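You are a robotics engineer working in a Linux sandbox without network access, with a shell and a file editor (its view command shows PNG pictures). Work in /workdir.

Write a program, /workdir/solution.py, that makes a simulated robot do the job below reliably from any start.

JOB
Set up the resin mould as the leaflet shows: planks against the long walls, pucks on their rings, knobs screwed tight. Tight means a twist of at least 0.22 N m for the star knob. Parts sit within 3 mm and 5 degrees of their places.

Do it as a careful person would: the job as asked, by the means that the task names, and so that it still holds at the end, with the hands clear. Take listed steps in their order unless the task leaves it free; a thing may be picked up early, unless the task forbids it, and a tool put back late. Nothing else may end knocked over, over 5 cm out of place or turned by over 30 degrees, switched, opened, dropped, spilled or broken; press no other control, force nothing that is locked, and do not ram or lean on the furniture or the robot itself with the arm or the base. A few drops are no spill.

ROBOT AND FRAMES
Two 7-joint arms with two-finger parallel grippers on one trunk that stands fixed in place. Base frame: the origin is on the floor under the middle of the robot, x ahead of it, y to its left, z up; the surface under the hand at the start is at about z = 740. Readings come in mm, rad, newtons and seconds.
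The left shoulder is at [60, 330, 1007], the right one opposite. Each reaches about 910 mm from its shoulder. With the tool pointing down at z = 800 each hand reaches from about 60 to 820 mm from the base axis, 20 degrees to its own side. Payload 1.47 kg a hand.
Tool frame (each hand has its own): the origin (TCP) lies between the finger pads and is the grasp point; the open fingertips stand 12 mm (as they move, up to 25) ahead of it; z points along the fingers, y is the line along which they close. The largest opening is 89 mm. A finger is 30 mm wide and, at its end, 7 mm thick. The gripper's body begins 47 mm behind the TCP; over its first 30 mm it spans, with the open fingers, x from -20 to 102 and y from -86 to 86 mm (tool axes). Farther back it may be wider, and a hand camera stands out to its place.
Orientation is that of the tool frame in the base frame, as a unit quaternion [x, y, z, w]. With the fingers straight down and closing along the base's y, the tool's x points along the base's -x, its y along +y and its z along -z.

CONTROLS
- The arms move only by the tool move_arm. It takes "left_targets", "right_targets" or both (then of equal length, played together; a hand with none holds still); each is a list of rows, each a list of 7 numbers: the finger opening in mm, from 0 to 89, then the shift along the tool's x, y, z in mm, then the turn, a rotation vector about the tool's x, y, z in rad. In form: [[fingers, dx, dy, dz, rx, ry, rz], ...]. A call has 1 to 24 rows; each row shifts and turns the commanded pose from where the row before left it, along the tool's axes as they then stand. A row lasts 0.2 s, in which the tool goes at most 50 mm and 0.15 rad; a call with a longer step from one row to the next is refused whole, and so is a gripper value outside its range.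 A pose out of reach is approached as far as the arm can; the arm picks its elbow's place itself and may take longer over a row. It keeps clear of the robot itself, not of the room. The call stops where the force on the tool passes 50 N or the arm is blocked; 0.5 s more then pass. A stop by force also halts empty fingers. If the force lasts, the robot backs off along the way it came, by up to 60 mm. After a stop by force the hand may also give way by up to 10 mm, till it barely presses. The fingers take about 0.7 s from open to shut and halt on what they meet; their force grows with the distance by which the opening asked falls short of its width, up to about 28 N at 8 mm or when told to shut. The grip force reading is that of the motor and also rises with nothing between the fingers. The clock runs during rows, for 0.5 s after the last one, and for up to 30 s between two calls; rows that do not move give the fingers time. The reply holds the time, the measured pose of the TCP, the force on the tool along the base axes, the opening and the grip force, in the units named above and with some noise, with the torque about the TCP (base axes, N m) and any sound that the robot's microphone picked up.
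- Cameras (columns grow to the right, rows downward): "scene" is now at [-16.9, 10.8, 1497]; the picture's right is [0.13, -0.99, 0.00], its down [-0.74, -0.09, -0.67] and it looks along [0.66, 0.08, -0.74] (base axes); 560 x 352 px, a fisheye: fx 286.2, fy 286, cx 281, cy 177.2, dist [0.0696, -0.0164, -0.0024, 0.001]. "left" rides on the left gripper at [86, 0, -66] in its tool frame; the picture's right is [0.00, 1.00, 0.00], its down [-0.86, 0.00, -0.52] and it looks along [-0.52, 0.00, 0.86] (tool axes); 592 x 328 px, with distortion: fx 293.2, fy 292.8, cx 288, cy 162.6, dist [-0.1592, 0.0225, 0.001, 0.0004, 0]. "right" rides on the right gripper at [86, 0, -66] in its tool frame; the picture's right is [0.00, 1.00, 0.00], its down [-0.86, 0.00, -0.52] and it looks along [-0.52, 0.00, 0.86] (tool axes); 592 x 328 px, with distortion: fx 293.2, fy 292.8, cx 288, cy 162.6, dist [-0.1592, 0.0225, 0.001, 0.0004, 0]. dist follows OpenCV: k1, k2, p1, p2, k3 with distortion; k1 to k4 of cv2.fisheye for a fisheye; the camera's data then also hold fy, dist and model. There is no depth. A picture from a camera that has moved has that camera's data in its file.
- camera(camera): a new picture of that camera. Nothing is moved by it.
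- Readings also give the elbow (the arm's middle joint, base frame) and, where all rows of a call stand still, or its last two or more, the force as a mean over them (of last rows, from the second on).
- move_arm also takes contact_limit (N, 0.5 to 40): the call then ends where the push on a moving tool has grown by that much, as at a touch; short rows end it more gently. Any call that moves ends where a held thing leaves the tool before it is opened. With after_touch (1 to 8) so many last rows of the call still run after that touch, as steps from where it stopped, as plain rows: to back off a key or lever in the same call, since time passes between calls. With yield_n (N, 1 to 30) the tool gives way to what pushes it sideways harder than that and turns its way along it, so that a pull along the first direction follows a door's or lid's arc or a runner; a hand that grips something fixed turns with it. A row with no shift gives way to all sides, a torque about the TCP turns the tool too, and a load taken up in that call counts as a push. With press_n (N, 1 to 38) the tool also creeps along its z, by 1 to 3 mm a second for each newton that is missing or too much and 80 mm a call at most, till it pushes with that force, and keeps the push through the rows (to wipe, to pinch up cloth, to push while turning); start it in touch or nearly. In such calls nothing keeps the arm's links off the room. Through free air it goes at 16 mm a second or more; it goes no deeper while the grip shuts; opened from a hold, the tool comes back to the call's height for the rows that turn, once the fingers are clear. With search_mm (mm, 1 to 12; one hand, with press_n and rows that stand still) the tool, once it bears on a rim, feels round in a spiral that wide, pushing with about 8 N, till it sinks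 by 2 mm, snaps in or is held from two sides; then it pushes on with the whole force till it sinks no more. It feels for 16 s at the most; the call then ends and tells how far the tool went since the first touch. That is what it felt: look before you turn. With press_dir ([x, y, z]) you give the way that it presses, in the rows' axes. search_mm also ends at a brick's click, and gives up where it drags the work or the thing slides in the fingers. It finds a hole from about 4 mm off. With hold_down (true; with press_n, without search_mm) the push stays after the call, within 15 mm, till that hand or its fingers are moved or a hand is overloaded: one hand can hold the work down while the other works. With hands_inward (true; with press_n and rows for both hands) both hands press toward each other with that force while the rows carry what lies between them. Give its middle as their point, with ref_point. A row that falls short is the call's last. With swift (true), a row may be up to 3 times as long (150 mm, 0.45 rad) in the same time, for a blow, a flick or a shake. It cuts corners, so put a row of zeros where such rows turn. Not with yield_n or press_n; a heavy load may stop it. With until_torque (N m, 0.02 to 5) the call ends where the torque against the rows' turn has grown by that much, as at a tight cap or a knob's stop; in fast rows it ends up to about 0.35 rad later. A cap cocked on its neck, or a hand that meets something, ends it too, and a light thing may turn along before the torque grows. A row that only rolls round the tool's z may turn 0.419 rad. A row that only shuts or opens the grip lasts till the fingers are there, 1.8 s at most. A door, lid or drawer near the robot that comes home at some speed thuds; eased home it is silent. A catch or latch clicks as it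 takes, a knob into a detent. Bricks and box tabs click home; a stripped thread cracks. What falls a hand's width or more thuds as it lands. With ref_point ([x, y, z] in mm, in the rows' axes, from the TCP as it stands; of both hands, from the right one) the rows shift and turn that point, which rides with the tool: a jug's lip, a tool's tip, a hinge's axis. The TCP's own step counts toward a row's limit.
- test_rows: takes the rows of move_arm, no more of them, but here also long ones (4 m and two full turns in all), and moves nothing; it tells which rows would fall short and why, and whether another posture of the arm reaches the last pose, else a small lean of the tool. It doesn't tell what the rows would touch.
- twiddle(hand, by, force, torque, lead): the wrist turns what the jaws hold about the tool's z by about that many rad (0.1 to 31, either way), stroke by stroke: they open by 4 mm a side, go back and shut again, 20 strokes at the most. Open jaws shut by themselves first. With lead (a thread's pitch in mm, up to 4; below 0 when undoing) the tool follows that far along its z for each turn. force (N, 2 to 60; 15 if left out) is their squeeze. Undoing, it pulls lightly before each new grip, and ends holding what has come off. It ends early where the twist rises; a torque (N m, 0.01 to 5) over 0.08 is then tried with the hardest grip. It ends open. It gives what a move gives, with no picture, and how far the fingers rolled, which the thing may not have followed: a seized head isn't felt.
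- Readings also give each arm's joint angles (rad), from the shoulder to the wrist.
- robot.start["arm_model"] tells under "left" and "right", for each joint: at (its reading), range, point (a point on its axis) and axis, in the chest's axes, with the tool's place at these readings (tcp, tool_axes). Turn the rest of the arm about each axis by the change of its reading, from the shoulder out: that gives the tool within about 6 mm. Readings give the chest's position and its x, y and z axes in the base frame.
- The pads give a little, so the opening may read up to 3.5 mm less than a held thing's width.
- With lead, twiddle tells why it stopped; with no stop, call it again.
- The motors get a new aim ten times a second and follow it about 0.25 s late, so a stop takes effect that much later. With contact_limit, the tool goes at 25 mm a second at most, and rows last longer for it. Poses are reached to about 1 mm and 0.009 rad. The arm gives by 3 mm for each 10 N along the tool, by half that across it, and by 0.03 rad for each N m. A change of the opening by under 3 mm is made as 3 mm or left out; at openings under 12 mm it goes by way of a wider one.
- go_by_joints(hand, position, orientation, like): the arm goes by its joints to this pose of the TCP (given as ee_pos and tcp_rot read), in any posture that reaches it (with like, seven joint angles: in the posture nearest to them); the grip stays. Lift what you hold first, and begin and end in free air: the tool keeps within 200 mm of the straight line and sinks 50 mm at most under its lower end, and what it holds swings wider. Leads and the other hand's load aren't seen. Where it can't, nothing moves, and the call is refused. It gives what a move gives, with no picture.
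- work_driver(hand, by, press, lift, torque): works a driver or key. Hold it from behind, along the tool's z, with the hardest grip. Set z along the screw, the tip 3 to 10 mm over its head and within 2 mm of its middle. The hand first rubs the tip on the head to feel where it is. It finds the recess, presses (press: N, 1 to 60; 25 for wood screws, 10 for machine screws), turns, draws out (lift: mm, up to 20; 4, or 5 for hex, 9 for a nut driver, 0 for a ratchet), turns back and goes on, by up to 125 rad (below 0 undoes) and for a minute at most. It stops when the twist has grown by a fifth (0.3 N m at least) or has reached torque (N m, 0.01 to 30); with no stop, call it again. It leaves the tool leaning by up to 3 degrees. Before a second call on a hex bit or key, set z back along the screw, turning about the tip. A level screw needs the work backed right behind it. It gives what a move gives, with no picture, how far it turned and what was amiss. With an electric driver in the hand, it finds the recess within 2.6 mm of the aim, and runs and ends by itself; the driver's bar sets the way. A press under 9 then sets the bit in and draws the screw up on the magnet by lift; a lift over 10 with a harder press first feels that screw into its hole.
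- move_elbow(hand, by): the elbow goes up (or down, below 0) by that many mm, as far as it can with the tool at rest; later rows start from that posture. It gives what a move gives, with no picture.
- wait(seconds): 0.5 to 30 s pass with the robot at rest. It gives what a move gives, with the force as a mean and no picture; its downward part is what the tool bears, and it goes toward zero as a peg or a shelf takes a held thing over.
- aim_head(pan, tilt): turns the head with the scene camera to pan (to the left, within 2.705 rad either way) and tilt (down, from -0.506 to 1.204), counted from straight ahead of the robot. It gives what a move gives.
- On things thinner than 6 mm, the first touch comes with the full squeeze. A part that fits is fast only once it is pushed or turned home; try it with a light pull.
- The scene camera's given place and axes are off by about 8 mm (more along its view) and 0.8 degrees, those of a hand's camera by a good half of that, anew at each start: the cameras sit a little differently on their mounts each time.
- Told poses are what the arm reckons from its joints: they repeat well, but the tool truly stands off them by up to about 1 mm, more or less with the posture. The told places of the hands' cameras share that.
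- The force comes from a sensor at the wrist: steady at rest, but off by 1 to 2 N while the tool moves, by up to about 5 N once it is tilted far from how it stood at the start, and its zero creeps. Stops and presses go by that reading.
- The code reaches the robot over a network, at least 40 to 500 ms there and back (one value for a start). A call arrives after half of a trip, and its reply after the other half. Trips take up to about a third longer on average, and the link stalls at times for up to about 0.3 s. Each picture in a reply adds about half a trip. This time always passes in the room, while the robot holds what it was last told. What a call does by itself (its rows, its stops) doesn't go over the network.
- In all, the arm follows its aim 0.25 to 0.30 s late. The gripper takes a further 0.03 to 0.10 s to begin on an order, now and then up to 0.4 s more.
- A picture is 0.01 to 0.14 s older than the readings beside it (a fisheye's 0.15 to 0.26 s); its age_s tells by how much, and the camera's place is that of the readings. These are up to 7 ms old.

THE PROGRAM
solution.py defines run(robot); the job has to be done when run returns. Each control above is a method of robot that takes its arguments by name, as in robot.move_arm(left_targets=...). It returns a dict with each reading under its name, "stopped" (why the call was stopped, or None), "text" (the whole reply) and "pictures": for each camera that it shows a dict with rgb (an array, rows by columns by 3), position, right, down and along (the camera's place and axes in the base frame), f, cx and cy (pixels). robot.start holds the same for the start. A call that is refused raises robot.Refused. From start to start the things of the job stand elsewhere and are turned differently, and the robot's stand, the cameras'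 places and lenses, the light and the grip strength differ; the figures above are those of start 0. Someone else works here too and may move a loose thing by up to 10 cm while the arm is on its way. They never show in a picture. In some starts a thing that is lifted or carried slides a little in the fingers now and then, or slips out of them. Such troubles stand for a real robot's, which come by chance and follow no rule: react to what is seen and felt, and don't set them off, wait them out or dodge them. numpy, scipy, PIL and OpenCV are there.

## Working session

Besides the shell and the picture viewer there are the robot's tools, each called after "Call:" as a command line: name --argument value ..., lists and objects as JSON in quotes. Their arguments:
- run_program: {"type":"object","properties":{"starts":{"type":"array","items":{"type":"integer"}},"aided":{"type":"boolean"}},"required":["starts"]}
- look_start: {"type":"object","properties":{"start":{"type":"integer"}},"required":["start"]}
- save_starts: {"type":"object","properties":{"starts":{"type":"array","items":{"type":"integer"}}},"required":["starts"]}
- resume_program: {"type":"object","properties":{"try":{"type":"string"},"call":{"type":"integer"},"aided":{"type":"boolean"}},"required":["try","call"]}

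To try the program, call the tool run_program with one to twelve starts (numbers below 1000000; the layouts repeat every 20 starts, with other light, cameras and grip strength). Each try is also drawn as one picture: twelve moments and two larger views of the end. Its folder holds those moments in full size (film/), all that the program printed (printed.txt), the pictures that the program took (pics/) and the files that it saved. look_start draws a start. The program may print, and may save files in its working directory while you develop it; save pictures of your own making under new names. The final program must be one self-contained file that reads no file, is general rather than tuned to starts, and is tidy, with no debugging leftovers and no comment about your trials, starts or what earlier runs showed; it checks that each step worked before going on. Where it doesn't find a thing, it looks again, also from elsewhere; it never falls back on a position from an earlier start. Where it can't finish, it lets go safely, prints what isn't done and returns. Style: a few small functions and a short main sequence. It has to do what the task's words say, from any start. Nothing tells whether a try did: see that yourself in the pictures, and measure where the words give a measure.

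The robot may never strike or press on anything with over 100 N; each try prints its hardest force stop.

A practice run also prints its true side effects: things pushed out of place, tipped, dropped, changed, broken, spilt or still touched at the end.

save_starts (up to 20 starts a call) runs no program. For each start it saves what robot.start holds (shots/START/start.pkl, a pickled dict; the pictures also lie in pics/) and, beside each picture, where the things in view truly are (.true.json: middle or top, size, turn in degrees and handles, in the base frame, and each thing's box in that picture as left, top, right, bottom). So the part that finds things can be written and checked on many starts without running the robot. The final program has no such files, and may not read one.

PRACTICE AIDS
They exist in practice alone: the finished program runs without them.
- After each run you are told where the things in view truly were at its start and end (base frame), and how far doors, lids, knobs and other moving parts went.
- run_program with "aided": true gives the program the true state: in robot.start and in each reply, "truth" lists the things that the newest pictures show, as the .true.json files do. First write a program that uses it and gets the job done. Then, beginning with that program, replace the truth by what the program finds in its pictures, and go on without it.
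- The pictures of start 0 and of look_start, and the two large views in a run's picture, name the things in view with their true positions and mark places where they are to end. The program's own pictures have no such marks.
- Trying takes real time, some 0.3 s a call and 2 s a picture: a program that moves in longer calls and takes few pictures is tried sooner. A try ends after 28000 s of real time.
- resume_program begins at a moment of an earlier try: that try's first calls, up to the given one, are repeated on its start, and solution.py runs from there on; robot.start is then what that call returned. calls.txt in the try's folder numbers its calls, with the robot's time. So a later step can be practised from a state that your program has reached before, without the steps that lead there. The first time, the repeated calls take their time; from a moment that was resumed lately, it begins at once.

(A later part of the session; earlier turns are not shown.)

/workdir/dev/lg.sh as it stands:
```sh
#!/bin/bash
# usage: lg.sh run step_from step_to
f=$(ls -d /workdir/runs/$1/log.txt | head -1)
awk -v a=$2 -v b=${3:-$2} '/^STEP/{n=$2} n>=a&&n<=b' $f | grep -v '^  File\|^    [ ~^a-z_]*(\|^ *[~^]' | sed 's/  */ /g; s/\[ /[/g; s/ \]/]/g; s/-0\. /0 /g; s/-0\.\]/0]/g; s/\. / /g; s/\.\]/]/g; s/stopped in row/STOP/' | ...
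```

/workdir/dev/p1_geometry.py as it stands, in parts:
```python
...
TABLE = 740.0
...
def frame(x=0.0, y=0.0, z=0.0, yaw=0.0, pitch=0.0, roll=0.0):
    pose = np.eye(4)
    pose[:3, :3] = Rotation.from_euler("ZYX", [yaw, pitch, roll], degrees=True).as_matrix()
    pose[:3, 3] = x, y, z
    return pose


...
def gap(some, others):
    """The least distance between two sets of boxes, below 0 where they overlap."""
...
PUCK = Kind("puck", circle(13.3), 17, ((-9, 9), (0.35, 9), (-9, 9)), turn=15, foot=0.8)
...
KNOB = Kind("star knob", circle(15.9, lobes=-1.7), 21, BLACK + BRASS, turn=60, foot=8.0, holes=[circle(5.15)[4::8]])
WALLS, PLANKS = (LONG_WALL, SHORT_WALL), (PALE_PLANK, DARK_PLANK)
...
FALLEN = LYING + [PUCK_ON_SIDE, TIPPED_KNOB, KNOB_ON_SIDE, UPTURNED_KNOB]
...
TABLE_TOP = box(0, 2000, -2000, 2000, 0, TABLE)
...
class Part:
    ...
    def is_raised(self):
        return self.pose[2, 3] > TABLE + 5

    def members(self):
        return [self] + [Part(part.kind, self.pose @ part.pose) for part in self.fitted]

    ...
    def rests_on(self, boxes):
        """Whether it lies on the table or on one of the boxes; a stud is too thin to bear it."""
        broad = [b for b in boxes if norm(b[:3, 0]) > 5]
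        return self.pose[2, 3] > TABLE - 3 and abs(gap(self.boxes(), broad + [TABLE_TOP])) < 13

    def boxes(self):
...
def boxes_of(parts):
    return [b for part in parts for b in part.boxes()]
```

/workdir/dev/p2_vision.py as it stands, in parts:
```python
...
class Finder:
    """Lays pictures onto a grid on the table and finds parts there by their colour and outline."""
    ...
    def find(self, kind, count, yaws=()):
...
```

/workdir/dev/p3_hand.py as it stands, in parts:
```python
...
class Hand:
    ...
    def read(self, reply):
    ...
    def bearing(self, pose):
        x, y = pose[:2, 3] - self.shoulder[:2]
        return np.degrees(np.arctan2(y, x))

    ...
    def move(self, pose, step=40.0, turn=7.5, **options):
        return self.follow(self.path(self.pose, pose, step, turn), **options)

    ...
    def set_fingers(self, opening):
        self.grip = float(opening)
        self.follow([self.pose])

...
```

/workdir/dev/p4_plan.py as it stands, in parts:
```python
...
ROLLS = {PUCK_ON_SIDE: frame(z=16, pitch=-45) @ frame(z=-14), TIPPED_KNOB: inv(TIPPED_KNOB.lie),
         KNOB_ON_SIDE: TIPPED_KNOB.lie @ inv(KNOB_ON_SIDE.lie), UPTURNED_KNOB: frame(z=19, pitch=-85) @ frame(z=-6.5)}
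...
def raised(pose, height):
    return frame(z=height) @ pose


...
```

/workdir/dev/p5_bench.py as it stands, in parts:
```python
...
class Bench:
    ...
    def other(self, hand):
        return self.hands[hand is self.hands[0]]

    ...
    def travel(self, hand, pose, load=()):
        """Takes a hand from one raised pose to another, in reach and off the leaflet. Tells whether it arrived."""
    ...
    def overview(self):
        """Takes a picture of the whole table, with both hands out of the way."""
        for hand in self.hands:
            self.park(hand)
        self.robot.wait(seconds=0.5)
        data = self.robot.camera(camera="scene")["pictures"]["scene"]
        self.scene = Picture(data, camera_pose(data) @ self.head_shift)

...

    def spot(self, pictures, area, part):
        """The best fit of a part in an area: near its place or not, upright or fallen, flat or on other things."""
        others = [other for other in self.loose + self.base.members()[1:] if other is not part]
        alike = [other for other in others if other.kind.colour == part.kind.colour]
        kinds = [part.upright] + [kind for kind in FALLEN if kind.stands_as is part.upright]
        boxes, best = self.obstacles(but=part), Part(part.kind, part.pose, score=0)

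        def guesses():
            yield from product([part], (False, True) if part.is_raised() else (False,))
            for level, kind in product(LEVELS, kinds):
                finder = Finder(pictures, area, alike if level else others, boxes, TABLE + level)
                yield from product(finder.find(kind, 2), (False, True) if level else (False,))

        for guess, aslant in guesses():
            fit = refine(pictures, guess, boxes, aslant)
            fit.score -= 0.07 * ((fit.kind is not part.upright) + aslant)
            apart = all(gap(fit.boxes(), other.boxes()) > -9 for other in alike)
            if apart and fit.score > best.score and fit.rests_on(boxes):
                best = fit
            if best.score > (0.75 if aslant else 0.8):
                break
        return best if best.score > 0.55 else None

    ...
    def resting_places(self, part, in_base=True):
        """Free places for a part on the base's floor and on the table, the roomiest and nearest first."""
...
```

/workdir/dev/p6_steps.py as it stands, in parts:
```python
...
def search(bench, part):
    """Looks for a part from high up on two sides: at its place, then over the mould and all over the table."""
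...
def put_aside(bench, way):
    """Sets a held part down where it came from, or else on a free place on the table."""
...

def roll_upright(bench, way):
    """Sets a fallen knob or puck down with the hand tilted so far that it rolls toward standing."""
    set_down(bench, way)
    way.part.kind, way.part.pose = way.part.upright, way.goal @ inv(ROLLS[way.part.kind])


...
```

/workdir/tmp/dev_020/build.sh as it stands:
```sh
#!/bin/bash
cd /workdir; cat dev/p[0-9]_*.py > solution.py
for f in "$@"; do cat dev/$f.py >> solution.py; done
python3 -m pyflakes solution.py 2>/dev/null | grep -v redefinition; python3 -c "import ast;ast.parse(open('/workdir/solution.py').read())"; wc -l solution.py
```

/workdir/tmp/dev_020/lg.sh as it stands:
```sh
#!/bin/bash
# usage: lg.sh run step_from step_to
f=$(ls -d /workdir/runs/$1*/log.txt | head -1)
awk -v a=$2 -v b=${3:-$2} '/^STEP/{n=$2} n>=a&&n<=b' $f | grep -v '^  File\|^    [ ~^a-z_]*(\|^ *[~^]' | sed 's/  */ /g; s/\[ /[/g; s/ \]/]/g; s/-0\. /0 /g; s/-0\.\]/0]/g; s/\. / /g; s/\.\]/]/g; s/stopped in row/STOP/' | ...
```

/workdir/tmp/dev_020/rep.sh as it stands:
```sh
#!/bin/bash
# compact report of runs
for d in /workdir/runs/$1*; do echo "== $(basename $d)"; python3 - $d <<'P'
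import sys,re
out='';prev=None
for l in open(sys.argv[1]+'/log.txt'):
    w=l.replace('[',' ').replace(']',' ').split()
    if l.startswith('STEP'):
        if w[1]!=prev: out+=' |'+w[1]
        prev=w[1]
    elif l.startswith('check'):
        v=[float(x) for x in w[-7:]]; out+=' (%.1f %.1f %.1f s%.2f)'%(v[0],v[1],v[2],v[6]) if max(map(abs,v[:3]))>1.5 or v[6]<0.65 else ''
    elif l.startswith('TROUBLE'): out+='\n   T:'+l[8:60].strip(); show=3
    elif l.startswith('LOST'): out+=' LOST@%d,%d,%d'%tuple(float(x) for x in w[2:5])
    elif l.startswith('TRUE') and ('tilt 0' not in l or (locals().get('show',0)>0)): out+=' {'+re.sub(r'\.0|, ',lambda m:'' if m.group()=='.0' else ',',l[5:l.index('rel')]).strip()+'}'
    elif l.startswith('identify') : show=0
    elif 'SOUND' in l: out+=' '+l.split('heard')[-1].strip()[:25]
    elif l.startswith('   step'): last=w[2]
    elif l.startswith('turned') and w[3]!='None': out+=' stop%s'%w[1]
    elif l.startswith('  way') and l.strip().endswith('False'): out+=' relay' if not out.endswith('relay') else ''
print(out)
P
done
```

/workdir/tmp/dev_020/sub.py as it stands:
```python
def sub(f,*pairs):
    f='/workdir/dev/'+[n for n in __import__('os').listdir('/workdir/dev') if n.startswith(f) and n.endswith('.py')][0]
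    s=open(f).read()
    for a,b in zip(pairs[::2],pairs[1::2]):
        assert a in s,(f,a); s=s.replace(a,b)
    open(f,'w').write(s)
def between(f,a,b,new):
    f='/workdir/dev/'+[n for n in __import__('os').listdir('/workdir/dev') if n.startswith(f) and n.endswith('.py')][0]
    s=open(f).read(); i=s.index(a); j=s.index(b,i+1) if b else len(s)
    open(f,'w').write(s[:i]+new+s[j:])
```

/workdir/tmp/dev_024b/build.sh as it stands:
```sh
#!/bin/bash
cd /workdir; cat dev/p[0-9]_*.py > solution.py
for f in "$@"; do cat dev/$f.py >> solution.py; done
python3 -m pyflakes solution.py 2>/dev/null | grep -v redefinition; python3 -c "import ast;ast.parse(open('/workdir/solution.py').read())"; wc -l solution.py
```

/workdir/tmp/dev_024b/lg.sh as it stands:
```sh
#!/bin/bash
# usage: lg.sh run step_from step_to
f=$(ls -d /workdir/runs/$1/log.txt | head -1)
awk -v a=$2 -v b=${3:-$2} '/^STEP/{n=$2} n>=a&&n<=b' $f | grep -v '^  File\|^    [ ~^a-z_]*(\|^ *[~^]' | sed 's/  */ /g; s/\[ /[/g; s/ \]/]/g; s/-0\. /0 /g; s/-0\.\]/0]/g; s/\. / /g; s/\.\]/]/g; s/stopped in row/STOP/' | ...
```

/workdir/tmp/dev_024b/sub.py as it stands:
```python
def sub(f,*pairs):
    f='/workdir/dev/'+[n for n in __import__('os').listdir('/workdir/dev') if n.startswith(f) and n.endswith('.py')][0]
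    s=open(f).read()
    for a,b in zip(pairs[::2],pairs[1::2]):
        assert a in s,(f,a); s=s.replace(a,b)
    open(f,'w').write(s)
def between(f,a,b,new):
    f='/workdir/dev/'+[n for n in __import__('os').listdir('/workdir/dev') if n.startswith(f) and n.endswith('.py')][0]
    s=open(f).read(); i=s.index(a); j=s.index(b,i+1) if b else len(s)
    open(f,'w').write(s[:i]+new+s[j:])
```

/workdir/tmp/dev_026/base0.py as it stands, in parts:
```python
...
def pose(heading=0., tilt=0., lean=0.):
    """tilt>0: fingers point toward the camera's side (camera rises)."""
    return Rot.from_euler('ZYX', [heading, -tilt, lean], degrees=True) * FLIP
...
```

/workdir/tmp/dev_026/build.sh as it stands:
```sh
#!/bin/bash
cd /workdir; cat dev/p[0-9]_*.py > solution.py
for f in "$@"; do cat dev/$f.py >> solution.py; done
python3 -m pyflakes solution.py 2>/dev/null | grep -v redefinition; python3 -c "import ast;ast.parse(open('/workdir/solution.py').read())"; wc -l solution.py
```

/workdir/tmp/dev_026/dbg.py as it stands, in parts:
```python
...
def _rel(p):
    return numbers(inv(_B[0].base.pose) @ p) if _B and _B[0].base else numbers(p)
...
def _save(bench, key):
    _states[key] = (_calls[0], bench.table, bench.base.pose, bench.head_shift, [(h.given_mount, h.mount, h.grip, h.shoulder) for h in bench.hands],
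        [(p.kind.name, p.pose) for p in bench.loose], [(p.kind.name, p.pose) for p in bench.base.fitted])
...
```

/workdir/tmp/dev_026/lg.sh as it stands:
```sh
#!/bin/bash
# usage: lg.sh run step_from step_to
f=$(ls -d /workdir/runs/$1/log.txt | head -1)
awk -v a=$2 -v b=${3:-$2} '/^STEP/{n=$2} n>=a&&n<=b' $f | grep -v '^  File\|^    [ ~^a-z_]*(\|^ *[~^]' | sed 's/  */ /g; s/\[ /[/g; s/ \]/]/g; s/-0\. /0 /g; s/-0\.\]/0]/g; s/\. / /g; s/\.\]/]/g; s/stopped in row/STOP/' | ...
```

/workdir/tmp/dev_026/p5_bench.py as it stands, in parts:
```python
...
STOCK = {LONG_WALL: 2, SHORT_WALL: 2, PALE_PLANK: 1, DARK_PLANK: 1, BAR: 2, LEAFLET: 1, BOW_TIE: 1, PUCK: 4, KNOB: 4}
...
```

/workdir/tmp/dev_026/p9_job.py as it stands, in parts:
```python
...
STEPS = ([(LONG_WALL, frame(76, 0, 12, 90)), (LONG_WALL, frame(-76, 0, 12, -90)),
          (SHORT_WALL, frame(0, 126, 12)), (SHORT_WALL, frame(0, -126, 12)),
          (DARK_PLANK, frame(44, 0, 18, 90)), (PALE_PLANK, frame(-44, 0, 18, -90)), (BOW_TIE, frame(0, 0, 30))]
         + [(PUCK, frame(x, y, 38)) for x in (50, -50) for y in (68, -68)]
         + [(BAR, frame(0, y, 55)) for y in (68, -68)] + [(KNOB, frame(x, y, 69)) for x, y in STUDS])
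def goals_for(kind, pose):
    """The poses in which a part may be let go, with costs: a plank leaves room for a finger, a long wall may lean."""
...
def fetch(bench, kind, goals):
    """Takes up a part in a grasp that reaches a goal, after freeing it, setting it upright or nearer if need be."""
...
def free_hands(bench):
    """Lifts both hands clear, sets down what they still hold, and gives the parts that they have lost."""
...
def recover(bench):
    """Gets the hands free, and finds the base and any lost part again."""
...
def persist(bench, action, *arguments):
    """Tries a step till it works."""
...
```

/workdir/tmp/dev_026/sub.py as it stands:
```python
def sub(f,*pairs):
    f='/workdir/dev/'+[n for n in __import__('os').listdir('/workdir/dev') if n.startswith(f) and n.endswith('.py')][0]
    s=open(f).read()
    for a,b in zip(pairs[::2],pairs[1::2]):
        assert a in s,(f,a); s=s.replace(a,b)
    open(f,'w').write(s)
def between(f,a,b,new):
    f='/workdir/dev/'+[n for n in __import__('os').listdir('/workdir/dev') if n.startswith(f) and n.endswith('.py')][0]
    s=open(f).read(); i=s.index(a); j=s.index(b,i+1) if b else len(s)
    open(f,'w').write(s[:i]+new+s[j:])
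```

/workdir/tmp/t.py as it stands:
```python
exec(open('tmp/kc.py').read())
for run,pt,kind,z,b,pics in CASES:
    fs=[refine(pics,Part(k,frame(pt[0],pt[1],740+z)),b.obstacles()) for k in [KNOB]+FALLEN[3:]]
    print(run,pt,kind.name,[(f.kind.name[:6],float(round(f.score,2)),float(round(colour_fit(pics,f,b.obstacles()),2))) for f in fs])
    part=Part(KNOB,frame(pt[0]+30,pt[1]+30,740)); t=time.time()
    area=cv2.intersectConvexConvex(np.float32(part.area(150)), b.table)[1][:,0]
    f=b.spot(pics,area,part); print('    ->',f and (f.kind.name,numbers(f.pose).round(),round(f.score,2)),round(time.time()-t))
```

```bash
cd /workdir; cat > tmp/e.py <<'E'
exec(open('dev/sub.py').read())
between('p1','    def rests_on','    def boxes','''    def rests_on(self, boxes):
        """Whether it lies on one of the boxes, the table or a flat thing on that; a stud is too thin to bear it."""
        broad = [b for b in boxes if norm(b[:3, 0]) > 5]
        return -3 < self.pose[2, 3] - TABLE < 24 or (self.is_raised() and gap(self.boxes(), broad + [TABLE_TOP]) < 13)

''')
between('p5','        """Finds the loose things anew','        known, boxes','''        """Finds the loose things anew in the overview, but for piled ones and for walls, whose tops look alike."""
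        piles = boxes_of(part for part in self.loose if part.is_raised())
        self.loose = [p for p in self.loose if p.upright in WALLS or (piles and gap(p.boxes(), piles) < 2)]
''')
E
python3 tmp/e.py; python3 tmp/t.py | grep -e '->'; dev/lg.sh 026_start57 12 | sed -n '/LOST/,$p' | grep -v "^ [0-9]* [lr] .* w [0-9.]* $" | cut -c1-150 | head -70
```

```text
    -> None 13
    -> ('upturned star knob', array([509., 188., 740.,  58.,   0.,  -0.]), np.float64(0.72)) 7
    -> ('star knob', array([ 568., -133.,  758.,   73.,    0.,   -0.]), np.float64(0.9)) 2
    -> ('upturned star knob', array([383.,  19., 758.,  20.,  -0.,   0.]), np.float64(0.74)) 38
    -> ('star knob on its side', array([507.,  15., 740., -42.,  -0.,   0.]), np.float64(0.72)) 79
    -> ('star knob on its side', array([507.,  15., 740., -42.,  -0.,   0.]), np.float64(0.71)) 81
LOST clamp_bar 31.0 -191.0 123.0
TROUBLE staged drop of the clamp bar
DO recover
TRUE clamp bar [560.0, -359.0, 747.0] 7.0 tilt 0 rel [-4 -264 7]
 base 72 [-1.2 -0.2 0.2] 0.86 0.86 True
DO search
 refine 74 clamp bar [-3.7 -264.4 0 12.3] moved [-2.8 7 12.4] 0.94
STEP 12 clamp bar [0 68] call 390 base [590.3 -96.9 -5.9]
 way right cost 18.3 grasp [28.3 0 29 0 -10 0] goal [0 68 55 0 0 0] slack 20 61 35.0 True
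 refine 77 clamp bar [17.8 -214.5 0 6.1] moved [-1.9 -1.1 0.3] 0.93
 refine 77 clamp bar [-3.7 -264.1 0 12.3] moved [-7.4 0.5 0.1] 0.99
 way right cost 18.2 grasp [32 0 26.8 0 0 0] goal [0 68 55 0 0 0] slack 51 74 40.0 True
 402 r 6 [27.5 -257.3 26.8 12.3 0 0] err [0.5 0.3 3.4 0.2 0.1 0] F [-0.8 -1 0.4] T [14 -12 -1] w 40.0 STOP 6 (right h 
TROUBLE the fingers met something on their way to the clamp bar
DO recover
 base 78 [-0.5 0 0.1] 0.87 0.87 True
STEP 12 clamp bar [0 68] call 407 base [589.9 -96.9 -5.8]
 way right cost 18.7 grasp [28.3 0 29 0 -10 0] goal [0 68 55 0 0 0] slack 18 61 35.0 True
 refine 81 clamp bar [18.2 -214.5 0 6.1] moved [-1.7 -1.2 0.3] 0.99
 refine 81 clamp bar [-3.6 -264.2 0 12.3] moved [1.5 -0.6 0.1] 0.97
 way right cost 18.2 grasp [32 0 26.8 0 0 0] goal [0 68 55 0 0 0] slack 51 74 40.0 True
 418 r 5 [27.7 -257.4 26.8 12.3 0 0] err [0 -0.1 3.3 0.1 -0.1 0.3] F [-1.1 -0.9 0.5] T [11 -13 0] w 40.0 STOP 5 (right h 
TROUBLE the fingers met something on their way to the clamp bar
DO recover
 base 82 [-0.2 0 0] 0.86 0.86 True
STEP 12 clamp bar [0 68] call 423 base [589.7 -96.9 -5.8]
 way right cost 0.0 grasp [0 0 38.3 0 0 0] goal [34.9 -211.7 0 5.8 0 0] slack 53 56 0.0 True
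 refine 85 clamp bar [18.5 -214.8 0 6.1] moved [-1.6 -1.4 0.3] 0.97
 way right cost 0.0 grasp [0 0 38.3 0 0 0] goal [33.4 -213.2 0 6.1 0 0] slack 53 56 0.0 True
DO drag
 435 r 16 [18.5 -214.8 35.3 6.1 0 0] err [0.1 -0.3 3.1 0 0.1 0] F [-0.8 -0.7 0.1] T [8 -12 0] w 0.0 STOP 16 (right 
 way right cost 3.1 grasp [32 0 26.8 0 0 0] goal [0 68 55 0 0 0] slack 60 74 40.0 True
 refine 87 clamp bar [33.1 -213.5 0 6.1] moved [-0.3 -0.3 0.1] 1.0
 way right cost 3.2 grasp [32 0 26.8 0 0 0] goal [0 68 55 0 0 0] slack 60 74 40.0 True
 447 r 5 [64.9 -210 26.8 6.1 0 0] err [0.8 -0.5 11.4 -0.1 0.1 -0.2] F [-1.2 -0.8 0.3] T [11 -16 -2] w 40.0 STOP 5 (right h 
TROUBLE the fingers met something on their way to the clamp bar
DO recover
TRUE clamp bar [601.0, -312.0, 747.0] 0.0 tilt 0 rel [33 -213 7]
 base 88 [0 0 0] 0.87 0.87 True
STEP 12 clamp bar [0 68] call 452 base [589.7 -96.9 -5.8]
 way right cost 19.0 grasp [32 0 26.8 0 0 0] goal [0 68 55 0 0 0] slack 50 74 40.0 True
 refine 91 clamp bar [33 -213.5 0 6.1] moved [-2.1 1.4 0.3] 0.93
 refine 91 clamp bar [-3.3 -264.4 0 12.2] moved [1.6 -0.8 0] 0.97
 way right cost 18.2 grasp [32 0 26.8 0 0 0] goal [0 68 55 0 0 0] slack 51 74 40.0 True
 463 r 6 [28 -257.7 26.8 12.2 0 0] err [0.1 -0.4 3.5 0.2 0.2 0] F [-0.8 -0.7 0.2] T [10 -12 0] w 40.0 STOP 6 (right h 
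TROUBLE the fingers met something on their way to the clamp bar
DO recover
 base 92 [-0.1 0 0] 0.87 0.87 True
STEP 12 clamp bar [0 68] call 468 base [589.6 -96.9 -5.8]
 way right cost 0.0 grasp [0 0 38.3 0 0 0] goal [0.9 -275.3 0 12.2 0 0] slack 48 48 0.0 True
 refine 95 clamp bar [33.5 -213.6 0 6.1] moved [1.4 -1.8 0.3] 1.0
 refine 95 clamp bar [-3.1 -264.6 0 12.3] moved [-1.6 -3.7 0.1] 0.92
 way right cost 0.0 grasp [0 0 38.3 0 0 0] goal [0.1 -279.3 0 12.3 0 0] slack 48 48 0.0 True
DO drag
 480 r 16 [-3.1 -264.6 35.3 12.3 0 0] err [0 -0.3 3.1 0 0.1 -0.1] F [-0.7 -0.8 0.1] T [9 -13 -1] w 0.0 STOP 16 (right 
 way right cost 1.2 grasp [32 0 26.8 0 0 0] goal [0 68 55 0 0 0] slack 51 74 40.0 True
 refine 97 clamp bar [33.3 -213.4 0 6.1] moved [-0.2 0.2 0] 0.84
 refine 97 star knob [-174.9 -327 0 40.9] moved [2.8 0.7 -9.9] 0.75
 refine 97 clamp bar [0.9 -276.4 0 14.7] moved [1.4 2.7 2.5] 0.99
 way right cost 1.4 grasp [32 0 26.8 0 0 0] goal [0 68 55 0 0 0] slack 51 74 40.0 True
 align 98 clamp bar [0.1 -0.2 -0.1 -0.1 0 0] 0.88 
 align 98 clamp bar [0.2 -0.3 3 -0.1 -0.5 0] 0.88 
 base 98 [1.6 0.7 -0.3] 0.73 0.73 True
 506 r 3 [30.8 68.3 122.6 0.1 0 0] err [-0.6 -0.7 -4.3 -0.1 -0.2 0.2] F [-0.5 -0.9 -0.7] T [12 -9 -2] w 34.4 [0.1 0.8 0.6 1.4 -0.5 1.1 0.8]
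 base 99 [0.1 -0.5 0] 0.73 0.73 True
 align 99 clamp bar [0.1 0.6 -0.3 -0.2 0 0] 0.92 
check clamp bar [0.1 0.6 -0.3 -0.2 0 0] 0.92
```

```bash
cd /workdir; cat > tmp/e.py <<'E'
exec(open('dev/sub.py').read())
between('p5','        """Finds the loose things anew','    def spot','''        """Finds the loose things anew in the overview. One that doesn't show stays where it was last seen, and so do
        walls, whose tops look like their bottoms."""
        before, self.loose = self.loose, [part for part in self.loose if part.is_raised() or part.upright in WALLS]
        known, boxes = [self.base] + self.loose + self.phantoms, boxes_of(self.hands + self.loose)
        finder = Finder([self.scene], self.table, known, boxes)
        for kind, count in STOCK.items():
            count -= sum(part.upright is kind for part in self.loose + self.base.fitted)
            found = finder.find(kind, count)
            unseen = [old for old in before if old.upright is kind and not any(map(old.is_at, found + self.loose))]
            self.loose += (found + unseen)[:max(count, 0)]

''')
sub('p5','(False, True) if level else (False,))','{False, level > 0 and kind not in ROLLS})',
'''product([part], (False, True) if part.is_raised() else (False,))''','''product([part], {False, part.is_raised()})''')
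sub('p1','''    def members(self):''','''    def is_at(self, other):
        return self.upright is other.upright and norm((self.pose - other.pose)[:3, 3]) < 22

    def members(self):''')
E
python3 tmp/e.py
cat > dev/xroll.py <<'E'


# ---- staged drops of small parts (development only)
del STEPS[:]
def tighten_all(bench):
    rng = np.random.default_rng(int(bench.base.pose[0, 3] * 1000) % 100000)
    for i in range(9):
        kind = KNOB if i % 3 < 2 else PUCK
        log('STEP', i + 1, kind.name, 'call', _calls[0]); _save(bench, i + 1)
        goals = goals_for(kind, bench.base.pose @ frame(-105, -68 if kind is KNOB else 68, 69))
        way = persist(bench, fetch, kind, goals); hand = way.hand
        place = bench.resting_places(way.part)[int(rng.integers(0, 6))]
        pose = frame(place[0, 3], place[1, 3], TABLE + rng.uniform(55, 90), hand.bearing(place) + rng.uniform(-70, 70), pitch=-rng.uniform(35, 80))
        bench.travel(hand, raised(pose, 60)); hand.move(pose)
        hand.set_fingers(hand.opening + 12); hand.set_fingers(0)
        log('LOST', way.part.kind.name.replace(' ', '_'), *_rel(hand.pose)[:3].round())
        way.start = hand.pose @ inv(way.grasp)
        def again(bench, part=way.part):
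            if part not in bench.loose:
                part = Part(kind, part.pose); bench.loose.append(part); search(bench, part)
            global choose_part
            keep, choose_part = choose_part, lambda *a: part
            try: put_aside(bench, fetch(bench, kind, goals))
            finally: choose_part = keep
        try:
            recover(bench); persist(bench, again)
        except Trouble: log('TROUBLE gave up'); free_hands(bench)
TRIES = 4
_ch = choose_way
def choose_way(bench, part, goals):
    log('DO', part.kind.name.replace(' ', '_')) if part.kind in FALLEN else 0
    return _ch(bench, part, goals)
E
dev/build.sh dbg xroll
```

```text
1652 solution.py
```

Call:
run_program --starts '[60,61,62,63]' --aided true

```text
start 60: the program ran to its end; ended at 1518 s after 569 calls; force stops 0; side effects: mould knob is still touched; picture: runs/028_start60/film.png
truly, at the start (base frame, mm): long mould wall middle [492.0, 212.0, 761.0], turned -6.0 degrees; short mould wall middle [484.0, -340.0, 761.0], turned -5.0 degrees; clamp bar middle [459.0, -201.0, 747.0], turned -6.0 degrees; long mould wall middle [457.0, 262.0, 761.0], turned 6.0 degrees; short mould wall middle [418.0, -451.0, 761.0], turned -101.0 degrees; clamp bar middle [452.0, -270.0, 747.0], turned -2.0 degrees; pale oak plank middle [605.0, 335.0, 750.0], turned 0.0 degrees; dark oak plank middle [440.0, 456.0, 750.0], turned -174.0 degrees; bow tie middle [563.0, -433.0, 748.0], turned 77.0 degrees; pressure puck middle [303.0, 200.0, 748.0], turned -90.0 degrees; pressure puck middle [295.0, 117.0, 748.0], turned 100.0 degrees; pressure puck middle [303.0, 64.0, 748.0], turned -99.0 degrees; pressure puck middle [296.0, 2.0, 748.0], turned -95.0 degrees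; star knob middle [295.0, -64.0, 750.0], turned -96.0 degrees; star knob middle [276.0, -124.0, 750.0], turned -176.0 degrees; star knob middle [261.0, -195.0, 750.0], turned -56.0 degrees
truly, at the end (base frame, mm): long mould wall middle [492.0, 212.0, 761.0], turned -6.0 degrees; short mould wall middle [484.0, -340.0, 761.0], turned -5.0 degrees; clamp bar middle [459.0, -201.0, 747.0], turned -6.0 degrees; long mould wall middle [457.0, 262.0, 761.0], turned 6.0 degrees; short mould wall middle [418.0, -451.0, 761.0], turned -101.0 degrees; clamp bar middle [452.0, -270.0, 747.0], turned -2.0 degrees; pale oak plank middle [605.0, 335.0, 750.0], turned 0.0 degrees; dark oak plank middle [440.0, 456.0, 750.0], turned -174.0 degrees; bow tie middle [563.0, -433.0, 748.0], turned 77.0 degrees; pressure puck middle [303.0, 200.0, 748.0], turned -90.0 degrees; pressure puck middle [295.0, 117.0, 748.0], turned 100.0 degrees; pressure puck middle [343.0, -360.0, 748.0], turned -121.0 degrees; pressure puck middle [296.0, 2.0, 748.0], turned -95.0 degrees; star knob middle [236.0, -438.0, 750.0], turned 47.0 degrees; star knob middle [353.0, 351.0, 750.0], turned -80.0 degrees; star knob middle [265.0, -315.0, 756.0], turned -147.0 degrees
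1 the fingers met something on their way to the star knob
1 the fingers met something on their way to the star knob
1 the star knob is not where it was seen
1 the star knob is not where it was seen
1 the star knob is not where it was seen
1 no way to take the star knob to its place
1 no way to take the star knob to its place
1 no way to take the star knob to its place
1 no way to take the star knob to its place
1 no way to take the star knob to its place
Stopped: no way to take the star knob to its place. Not done: tightening the star knobs.
calls 569 time 1518.0

start 61: the program ran to its end; ended at 2086 s after 857 calls; force stops 0; side effects: mould puck on the floor; picture: runs/028_start61/film.png
truly, at the start (base frame, mm): long mould wall middle [642.0, 162.0, 761.0], turned -6.0 degrees; short mould wall middle [571.0, -405.0, 761.0], turned 6.0 degrees; clamp bar middle [609.0, -251.0, 747.0], turned -6.0 degrees; long mould wall middle [726.0, 231.0, 761.0], turned -2.0 degrees; short mould wall middle [700.0, -432.0, 761.0], turned -82.0 degrees; clamp bar middle [631.0, -318.0, 747.0], turned -4.0 degrees; pale oak plank middle [644.0, 285.0, 750.0], turned 0.0 degrees; dark oak plank middle [640.0, 429.0, 750.0], turned -33.0 degrees; bow tie middle [549.0, -475.0, 748.0], turned 87.0 degrees; pressure puck middle [452.0, 121.0, 748.0], turned -105.0 degrees; pressure puck middle [440.0, 65.0, 748.0], turned -37.0 degrees; pressure puck middle [435.0, 1.0, 748.0], turned -88.0 degrees; pressure puck middle [461.0, -106.0, 748.0], turned -88.0 degrees; star knob middle [466.0, -163.0, 750.0], turned -90.0 degrees; star knob middle [404.0, -188.0, 750.0], turned -135.0 degrees; star knob middle [435.0, -272.0, 750.0], turned -133.0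 degrees
truly, at the end (base frame, mm): long mould wall middle [642.0, 162.0, 761.0], turned -6.0 degrees; short mould wall middle [571.0, -405.0, 761.0], turned 6.0 degrees; clamp bar middle [609.0, -251.0, 747.0], turned -6.0 degrees; long mould wall middle [726.0, 231.0, 761.0], turned -2.0 degrees; short mould wall middle [700.0, -432.0, 761.0], turned -82.0 degrees; clamp bar middle [631.0, -318.0, 747.0], turned -4.0 degrees; pale oak plank middle [644.0, 285.0, 750.0], turned 0.0 degrees; dark oak plank middle [640.0, 429.0, 750.0], turned -33.0 degrees; bow tie middle [549.0, -475.0, 748.0], turned 87.0 degrees; pressure puck middle [423.0, -368.0, 748.0], turned -148.0 degrees; pressure puck middle [435.0, 1.0, 748.0], turned -88.0 degrees; pressure puck middle [485.0, 283.0, 748.0], turned -15.0 degrees; star knob middle [460.0, 156.0, 750.0], turned 68.0 degrees; star knob middle [405.0, -189.0, 750.0], turned -136.0 degrees; star knob middle [437.0, -261.0, 750.0], turned -170.0 degrees; star knob middle [441.0, -401.0, 750.0], turned -136.0 degrees
1 the star knob is not where it was seen
1 the puck is not where it was seen
1 the puck is not where it was seen
1 the puck is not where it was seen
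1 the puck is not where it was seen
calls 857 time 2085.3

start 62: the program ran to its end; ended at 1937 s after 832 calls; force stops 0; side effects: none; picture: runs/028_start62/film.png
truly, at the start (base frame, mm): long mould wall middle [692.0, 262.0, 761.0], turned -6.0 degrees; short mould wall middle [717.0, -283.0, 761.0], turned 7.0 degrees; clamp bar middle [715.0, -161.0, 747.0], turned 1.0 degrees; long mould wall middle [712.0, 331.0, 761.0], turned -4.0 degrees; short mould wall middle [690.0, -411.0, 761.0], turned -38.0 degrees; clamp bar middle [652.0, -236.0, 747.0], turned 0.0 degrees; pale oak plank middle [736.0, 408.0, 750.0], turned -6.0 degrees; dark oak plank middle [770.0, 534.0, 750.0], turned -10.0 degrees; bow tie middle [497.0, -296.0, 748.0], turned -90.0 degrees; pressure puck middle [504.0, 233.0, 748.0], turned -112.0 degrees; pressure puck middle [521.0, 172.0, 748.0], turned -92.0 degrees; pressure puck middle [508.0, 119.0, 748.0], turned -92.0 degrees; pressure puck middle [493.0, 66.0, 748.0], turned 159.0 degrees; star knob middle [517.0, -1.0, 750.0], turned -95.0 degrees; star knob middle [466.0, -85.0, 750.0], turned -76.0 degrees; star knob middle [514.0, -153.0, 750.0], turned -39.0 degrees
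truly, at the end (base frame, mm): long mould wall middle [692.0, 262.0, 761.0], turned -6.0 degrees; short mould wall middle [717.0, -283.0, 761.0], turned 7.0 degrees; clamp bar middle [715.0, -161.0, 747.0], turned 1.0 degrees; long mould wall middle [712.0, 331.0, 761.0], turned -4.0 degrees; short mould wall middle [690.0, -411.0, 761.0], turned -38.0 degrees; clamp bar middle [652.0, -236.0, 747.0], turned 0.0 degrees; pale oak plank middle [736.0, 408.0, 750.0], turned -6.0 degrees; dark oak plank middle [770.0, 534.0, 750.0], turned -10.0 degrees; bow tie middle [497.0, -296.0, 748.0], turned -90.0 degrees; pressure puck middle [510.0, -363.0, 748.0], turned 172.0 degrees; pressure puck middle [498.0, 248.0, 748.0], turned -77.0 degrees; pressure puck middle [508.0, 119.0, 748.0], turned -92.0 degrees; pressure puck middle [493.0, 66.0, 748.0], turned 159.0 degrees; star knob middle [520.0, 3.0, 750.0], turned -99.0 degrees; star knob middle [474.0, -102.0, 750.0], turned 78.0 degrees; star knob middle [521.0, 376.0, 750.0], turned -156.0 degrees
1 the fingers missed the star knob
1 the fingers missed the star knob on its side
1 the star knob can't be taken as its place needs it
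calls 832 time 1937.2

start 63: the program ran to its end; ended at 1642 s after 643 calls; force stops 0; side effects: none; picture: runs/028_start63/film.png
truly, at the start (base frame, mm): long mould wall middle [642.0, 212.0, 761.0], turned -6.0 degrees; short mould wall middle [592.0, -344.0, 761.0], turned 0.0 degrees; clamp bar middle [604.0, -208.0, 747.0], turned 0.0 degrees; long mould wall middle [674.0, 301.0, 761.0], turned 2.0 degrees; short mould wall middle [635.0, -380.0, 761.0], turned -6.0 degrees; clamp bar middle [672.0, -259.0, 747.0], turned 3.0 degrees; pale oak plank middle [773.0, 355.0, 750.0], turned 1.0 degrees; dark oak plank middle [697.0, 453.0, 750.0], turned -177.0 degrees; bow tie middle [643.0, -450.0, 748.0], turned 12.0 degrees; pressure puck middle [470.0, 177.0, 748.0], turned -92.0 degrees; pressure puck middle [470.0, 130.0, 748.0], turned -93.0 degrees; pressure puck middle [406.0, 91.0, 748.0], turned -33.0 degrees; pressure puck middle [433.0, 34.0, 748.0], turned -159.0 degrees; star knob middle [448.0, -27.0, 750.0], turned 117.0 degrees; star knob middle [464.0, -94.0, 750.0], turned -73.0 degrees; star knob middle [433.0, -209.0, 750.0], turned -32.0 degrees
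truly, at the end (base frame, mm): 
calls 643 time 1642.0
```

```bash
cd /workdir; dev/rep.sh 028 | sed 's/<\([a-z_]*\)> <\1>/<\1>/g; s/<\([a-z_]*\)> <\1>/<\1>/g; s/star_knob/k/g; s/star knob/k/g; s/pressure puck/p/g; s/<recover>//g; s/<put_aside>/./g; s/: thud.\]//g; s/LOST@[-0-9,]*//g; s/roll_upright/R/g; s/ |/\n|/g' | cut -c1-300 | uniq; tail -5 runs/028_start63/log.txt | cut -c1-200
```

```text
== 028_start60

|1   <search> .
|2   <search> .
|3    {p [313,-241,748] 10 tilt 180} <search> .
|4    <search> .
|5
   T:the fingers met something on their way to the star k 
   T:the fingers met something on their way to the star k  <drag>   <search> <upturned_k> <R> <k_on_its_side> <R> <upturned_k> <R> 
   T:the k is not where it was seen  <search> <tipped_k> <R> 
   T:the k is not where it was seen  <search>
   T:no way to take the k to its place
   T:gave up
|6   {p [343,-360,748] -121 tilt 180} {k [265,-315,756] -147 tilt 90} {k [151,-228,756] -121 tilt 90} <search> .
|7
   T:no way to take the k to its place 
   T:no way to take the k to its place
== 028_start61

|1   <search> .
|2   {k [403,-298,750] -144 tilt 180} <search> <upturned_k> <R> <k_on_its_side> <R> <tipped_k> <R> .
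|3   <search> .
|4   {k [456,136,754] -108 tilt 49} <search> <tipped_k> <R> .
|5   {k [465,-133,756] -72 tilt 90} <search>
   T:the k is not where it was seen  <search> <k_on_its_side> relay <k_on_its_side> relay <k_on_its_side> <R> <tipped_k> <R> .
|6   {p [485,282,748] -14 tilt 180} <search> .
|7   {k [425,-161,750] -34 tilt 180} <search> <upturned_k> relay <upturned_k> <R> <k_on_its_side> <R> <tipped_k> <R> .
|8   {k [461,-89,754] 152 tilt 49} <search> <tipped_k> <R> .
|9     {p [-1280,-155,14] 40 tilt 90} <search>
   T:the puck is not where it was seen  {k [441,-401,750] -136 tilt 0} <search>
   T:the puck is not where it was seen  <search>
   T:the puck is not where it was seen
   T:gave up
== 028_start62

|1   <search> .
|2   {k [506,-418,756] -40 tilt 90} <search> <k_on_its_side> <R> <upturned_k> <R> <k_on_its_side> <R> <tipped_k> <R> .
|3    {p [509,-363,748] 172 tilt 180} <search> .
|4
   T:the fingers missed the k  {k [514,-184,750] -121 tilt 0}   {k [521,299,750] 105 tilt 180} <search> <upturned_k> <R> <k_on_its_side> <R> <tipped_k> relay <tipped_k> <R> .
|5   {k [551,195,756] 22 tilt 90} <search> <k_on_its_side>
   T:the fingers missed the k on its side  {k [562,181,756] 11 tilt 90} <k_on_its_side> relay <k_on_its_side> relay <k_on_its_side> <R> <upturned_k> <R> <k_on_its_side> relay <k_on_its_side> <R> <tipped_k> relay
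   T:the k can't be taken as its place needs it  {k [480,-44,754] 42 tilt 49} <tipped_k> <R> .
|6   {p [598,500,748] -31 tilt 180} <search> .
|7   <search> .
|8   <search> <upturned_k> <R> <k_on_its_side> <R> <tipped_k> <R> .
|9   <search> .
== 028_start63

|1   {k [421,-235,754] -77 tilt 41} <search> .
|2 {k [428,-92,754] -62 tilt 41} <tipped_k> <R>   {k [437,-146,754] -50 tilt 41} <search> <tipped_k> .
|3 {k [436,-144,754] -45 tilt 49}   {p [395,-259,748] -105 tilt 180} <search> .
|4   <search> .
|5   {k [524,-394,750] 72 tilt 180} <search> <upturned_k> relay <upturned_k> relay <upturned_k> <R> <k_on_its_side> <R> <tipped_k> <R> .
|6   <search> .
|7   <search> .
|8   {k [442,160,756] 127 tilt 90} <search> <k_on_its_side> <R> <upturned_k> <R> <k_on_its_side> <R> <tipped_k> <R> .
|9   {p [432,188,754] -48 tilt 90} <search> <puck_on_its_side> <R> .
  637 r 1 [-199.5    8.    27.4   57.3   -0.1   -0.2] err [0.1 0.  0.  0.  0.  0. ] F [-0.1 -0.2 -0.1] T [3. 0. 0.] w 34.4  
  638 r 5 [-200.     8.5  124.4   57.5   -0.1   -0. ] err [-0.  -0.6 -0.1  0.1  0.   0.2] F [-0.1 -0.1 -0.5] T [0. 1. 1.] w 34.4  
  639 l 1 [-356.4  477.3  259.6   41.3   -0.2   -0.2] err [ 0.4 -0.3 -0.1  0.1 -0.   0.1] F [-0.1 -0.6  0.2] T [12. -2. -1.] w 0.0  
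  640 r 1 [-200.1    7.8  137.    57.6   -0.1    0.2] err [ 0.   0.5  0.   0.  -0.   0. ] F [-0.2 -0.3 -0.2] T [ 3. -1.  0.] w 34.4  
  641 r 15 [-239.2 -557.   260.   -28.5   -0.     0. ] err [-2.3  0.   2.5 -0.3 -0.2  0.2] F [ 0.2 -0.3  0. ] T [3. 4. 0.] w 34.4  
```

```bash
cd /workdir; tail -4 runs/028_start63/calls.txt; dev/lg.sh 028_start63 1 2 | grep "refine\|TRUE\|STEP\|DO\|way" | cut -c1-130 | head -50
```

```text
640 1636.8 s move_arm
641 1640.7 s move_arm
642 1642.0 s wait
643 1642.2 s camera
STEP 1 star knob call 49
 way right cost 1.5 grasp [0 0 30.6 0 0 0] goal [-105 -68 69 40 0 0] slack 40 73 44 True
 refine 16 star knob [-187.8 -53.2 0 2.6] moved [1.9 -0.2 -18.4] 0.91
 refine 16 star knob [-165.4 -118.3 0 -6.2] moved [-0.8 -0.5 -27.2] 0.88
 way right cost 0.0 grasp [0 0 30.6 0 0 0] goal [-105 -68 69 40 0 0] slack 40 73 44 True
DO recover
TRUE star knob [421.0, -235.0, 754.0] -77.0 tilt 41 rel [-193 -263 14]
TRUE star knob [437.0, -203.0, 750.0] -21.0 tilt 0 rel [-180 -230 10]
DO search
 refine 19 star knob [-191.5 -261.3 0 90.9] moved [12 5.9 20] 0.66
 refine 19 star knob [-192 -262.5 0 45] moved [0.8 -0.2 8.7] 0.66
 refine 19 tipped star knob [-192.7 -263.1 0 84.6] moved [0.1 0.2 -131.7] 0.77
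 refine 19 star knob on its side [-194 -263.4 0 72.1] moved [1.4 -0.3 -144.2] 0.68
 refine 19 upturned star knob [-194.3 -261.9 0 36.5] moved [-0.7 1.6 0.2] 0.49
 refine 19 star knob [-180.1 -297.1 53 17.4] moved [0.8 -7.5 11.1] 0.5
 refine 19 star knob [-178.2 -292.7 57 41.8 -3.3 3.2] moved [3.2 -3.3 35.5] 0.56
 refine 19 star knob [-194.4 -204.4 53 22.4] moved [2.9 7.7 1.1] 0.44
 refine 19 star knob [-195.9 -211.1 42.6 -20.2 9.2 -4.5] moved [-1 2 -41.5] 0.67
 refine 19 tipped star knob [-178.8 -292.4 53 111.9] moved [-1.3 -3.8 45.6] 0.6
 refine 19 tipped star knob [-196.3 -205.6 53 -159.9] moved [6 -4.2 58.8] 0.49
 refine 19 star knob on its side [-177.1 -294.5 53 123.9] moved [-2.5 -6.2 57.6] 0.62
 refine 19 star knob on its side [-194.6 -208.8 53 -130.8] moved [2.7 -2.8 87.9] 0.49
 refine 19 upturned star knob [-181.6 -296.9 53 64.1] moved [-0.7 -7.1 57.8] 0.38
 refine 19 upturned star knob [-191.5 -214 53 45.1] moved [2.1 -2.3 23.8] 0.58
 refine 19 star knob [-196.6 -207.9 69 -36.7] moved [-3.8 1 -43] 0.43
 refine 19 star knob [-200.4 -213.6 76 -0.4 -27 10.4] moved [-8.2 -4.2 -6.7] 0.36
 refine 19 tipped star knob [-196.5 -207.1 69 56.2] moved [0.7 3.6 -55.1] 0.56
 refine 19 tipped star knob [-182.5 -285.7 69 120.6] moved [5.7 10.2 39.3] 0.3
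 refine 19 star knob on its side [-201.8 -203.3 69 -176.4] moved [6.2 7.1 72.3] 0.53
 refine 19 star knob on its side [-170.4 -294 69 23.6] moved [-0.7 -3 -57.7] 0.5
 refine 19 upturned star knob [-193.8 -206.3 69 4.3] moved [-0.9 2.2 -2] 0.39
 way right cost 10.5 grasp [-17.6 0 34.5 0 -40 0] goal [-104.7 -68.6 69 -59.7 0 0] slack 50 113 44 True
 refine 21 clamp bar [-12.5 -217.3 0 -174.2] moved [-7.9 0.9 0.5] 0.97
 refine 21 star knob [-179.8 -230.5 0 105.3] moved [6.7 -0.8 54.1] 0.91
 refine 21 star knob [-191.4 -262.5 0 45] moved [0.4 -0.4 0.1] 0.71
 refine 21 star knob [-191.4 -262.5 0 44.9] moved [1.9 -1.2 8.6] 0.71
 refine 21 star knob [-265.3 -243.9 0 68.6] moved [-0.7 1 32.3] 0.33
 refine 21 tipped star knob [-192.7 -262.7 0 80] moved [-0.4 1 -1.3] 0.74
 refine 21 tipped star knob [-265.2 -245.7 0 -20.1] moved [-1.4 1.3 -116.4] 0.49
 refine 21 star knob on its side [-193.8 -262.5 0 51.7] moved [-0.4 2 -29.6] 0.6
 refine 21 star knob on its side [-262.7 -249.1 0 95.5] moved [-5 -0.9 -0.8] 0.39
 refine 21 upturned star knob [-192.7 -263.6 0 48.4] moved [0.2 -1.3 12.1] 0.66
 refine 21 upturned star knob [-268 -245.3 0 64.6] moved [-3.8 1.5 28.3] 0.3
 refine 21 star knob [-192.4 -261 18 44.9] moved [-1.5 2.6 8.6] 0.53
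 refine 21 star knob [-191.1 -261.8 4.3 43.4 -1 -0.1] moved [-0.9 1.2 7.2] 0.73
 refine 21 star knob [-257.5 -241.7 18 -6.7] moved [2.9 -2.2 -13] 0.43
 refine 21 star knob [-258.1 -242.5 11.1 4.6 -3.4 2.9] moved [2.1 -2.9 -1.7] 0.46
 refine 21 tipped star knob [-191.2 -262 18 79.9] moved [0.5 -0.4 -1.4] 0.65
 refine 21 tipped star knob [-257.9 -240.4 18 79.5] moved [-0.9 -0.6 -16.8] 0.35
 refine 21 star knob on its side [-190.8 -261.7 18 -76.3] moved [0.8 -0.8 -157.6] 0.65
```

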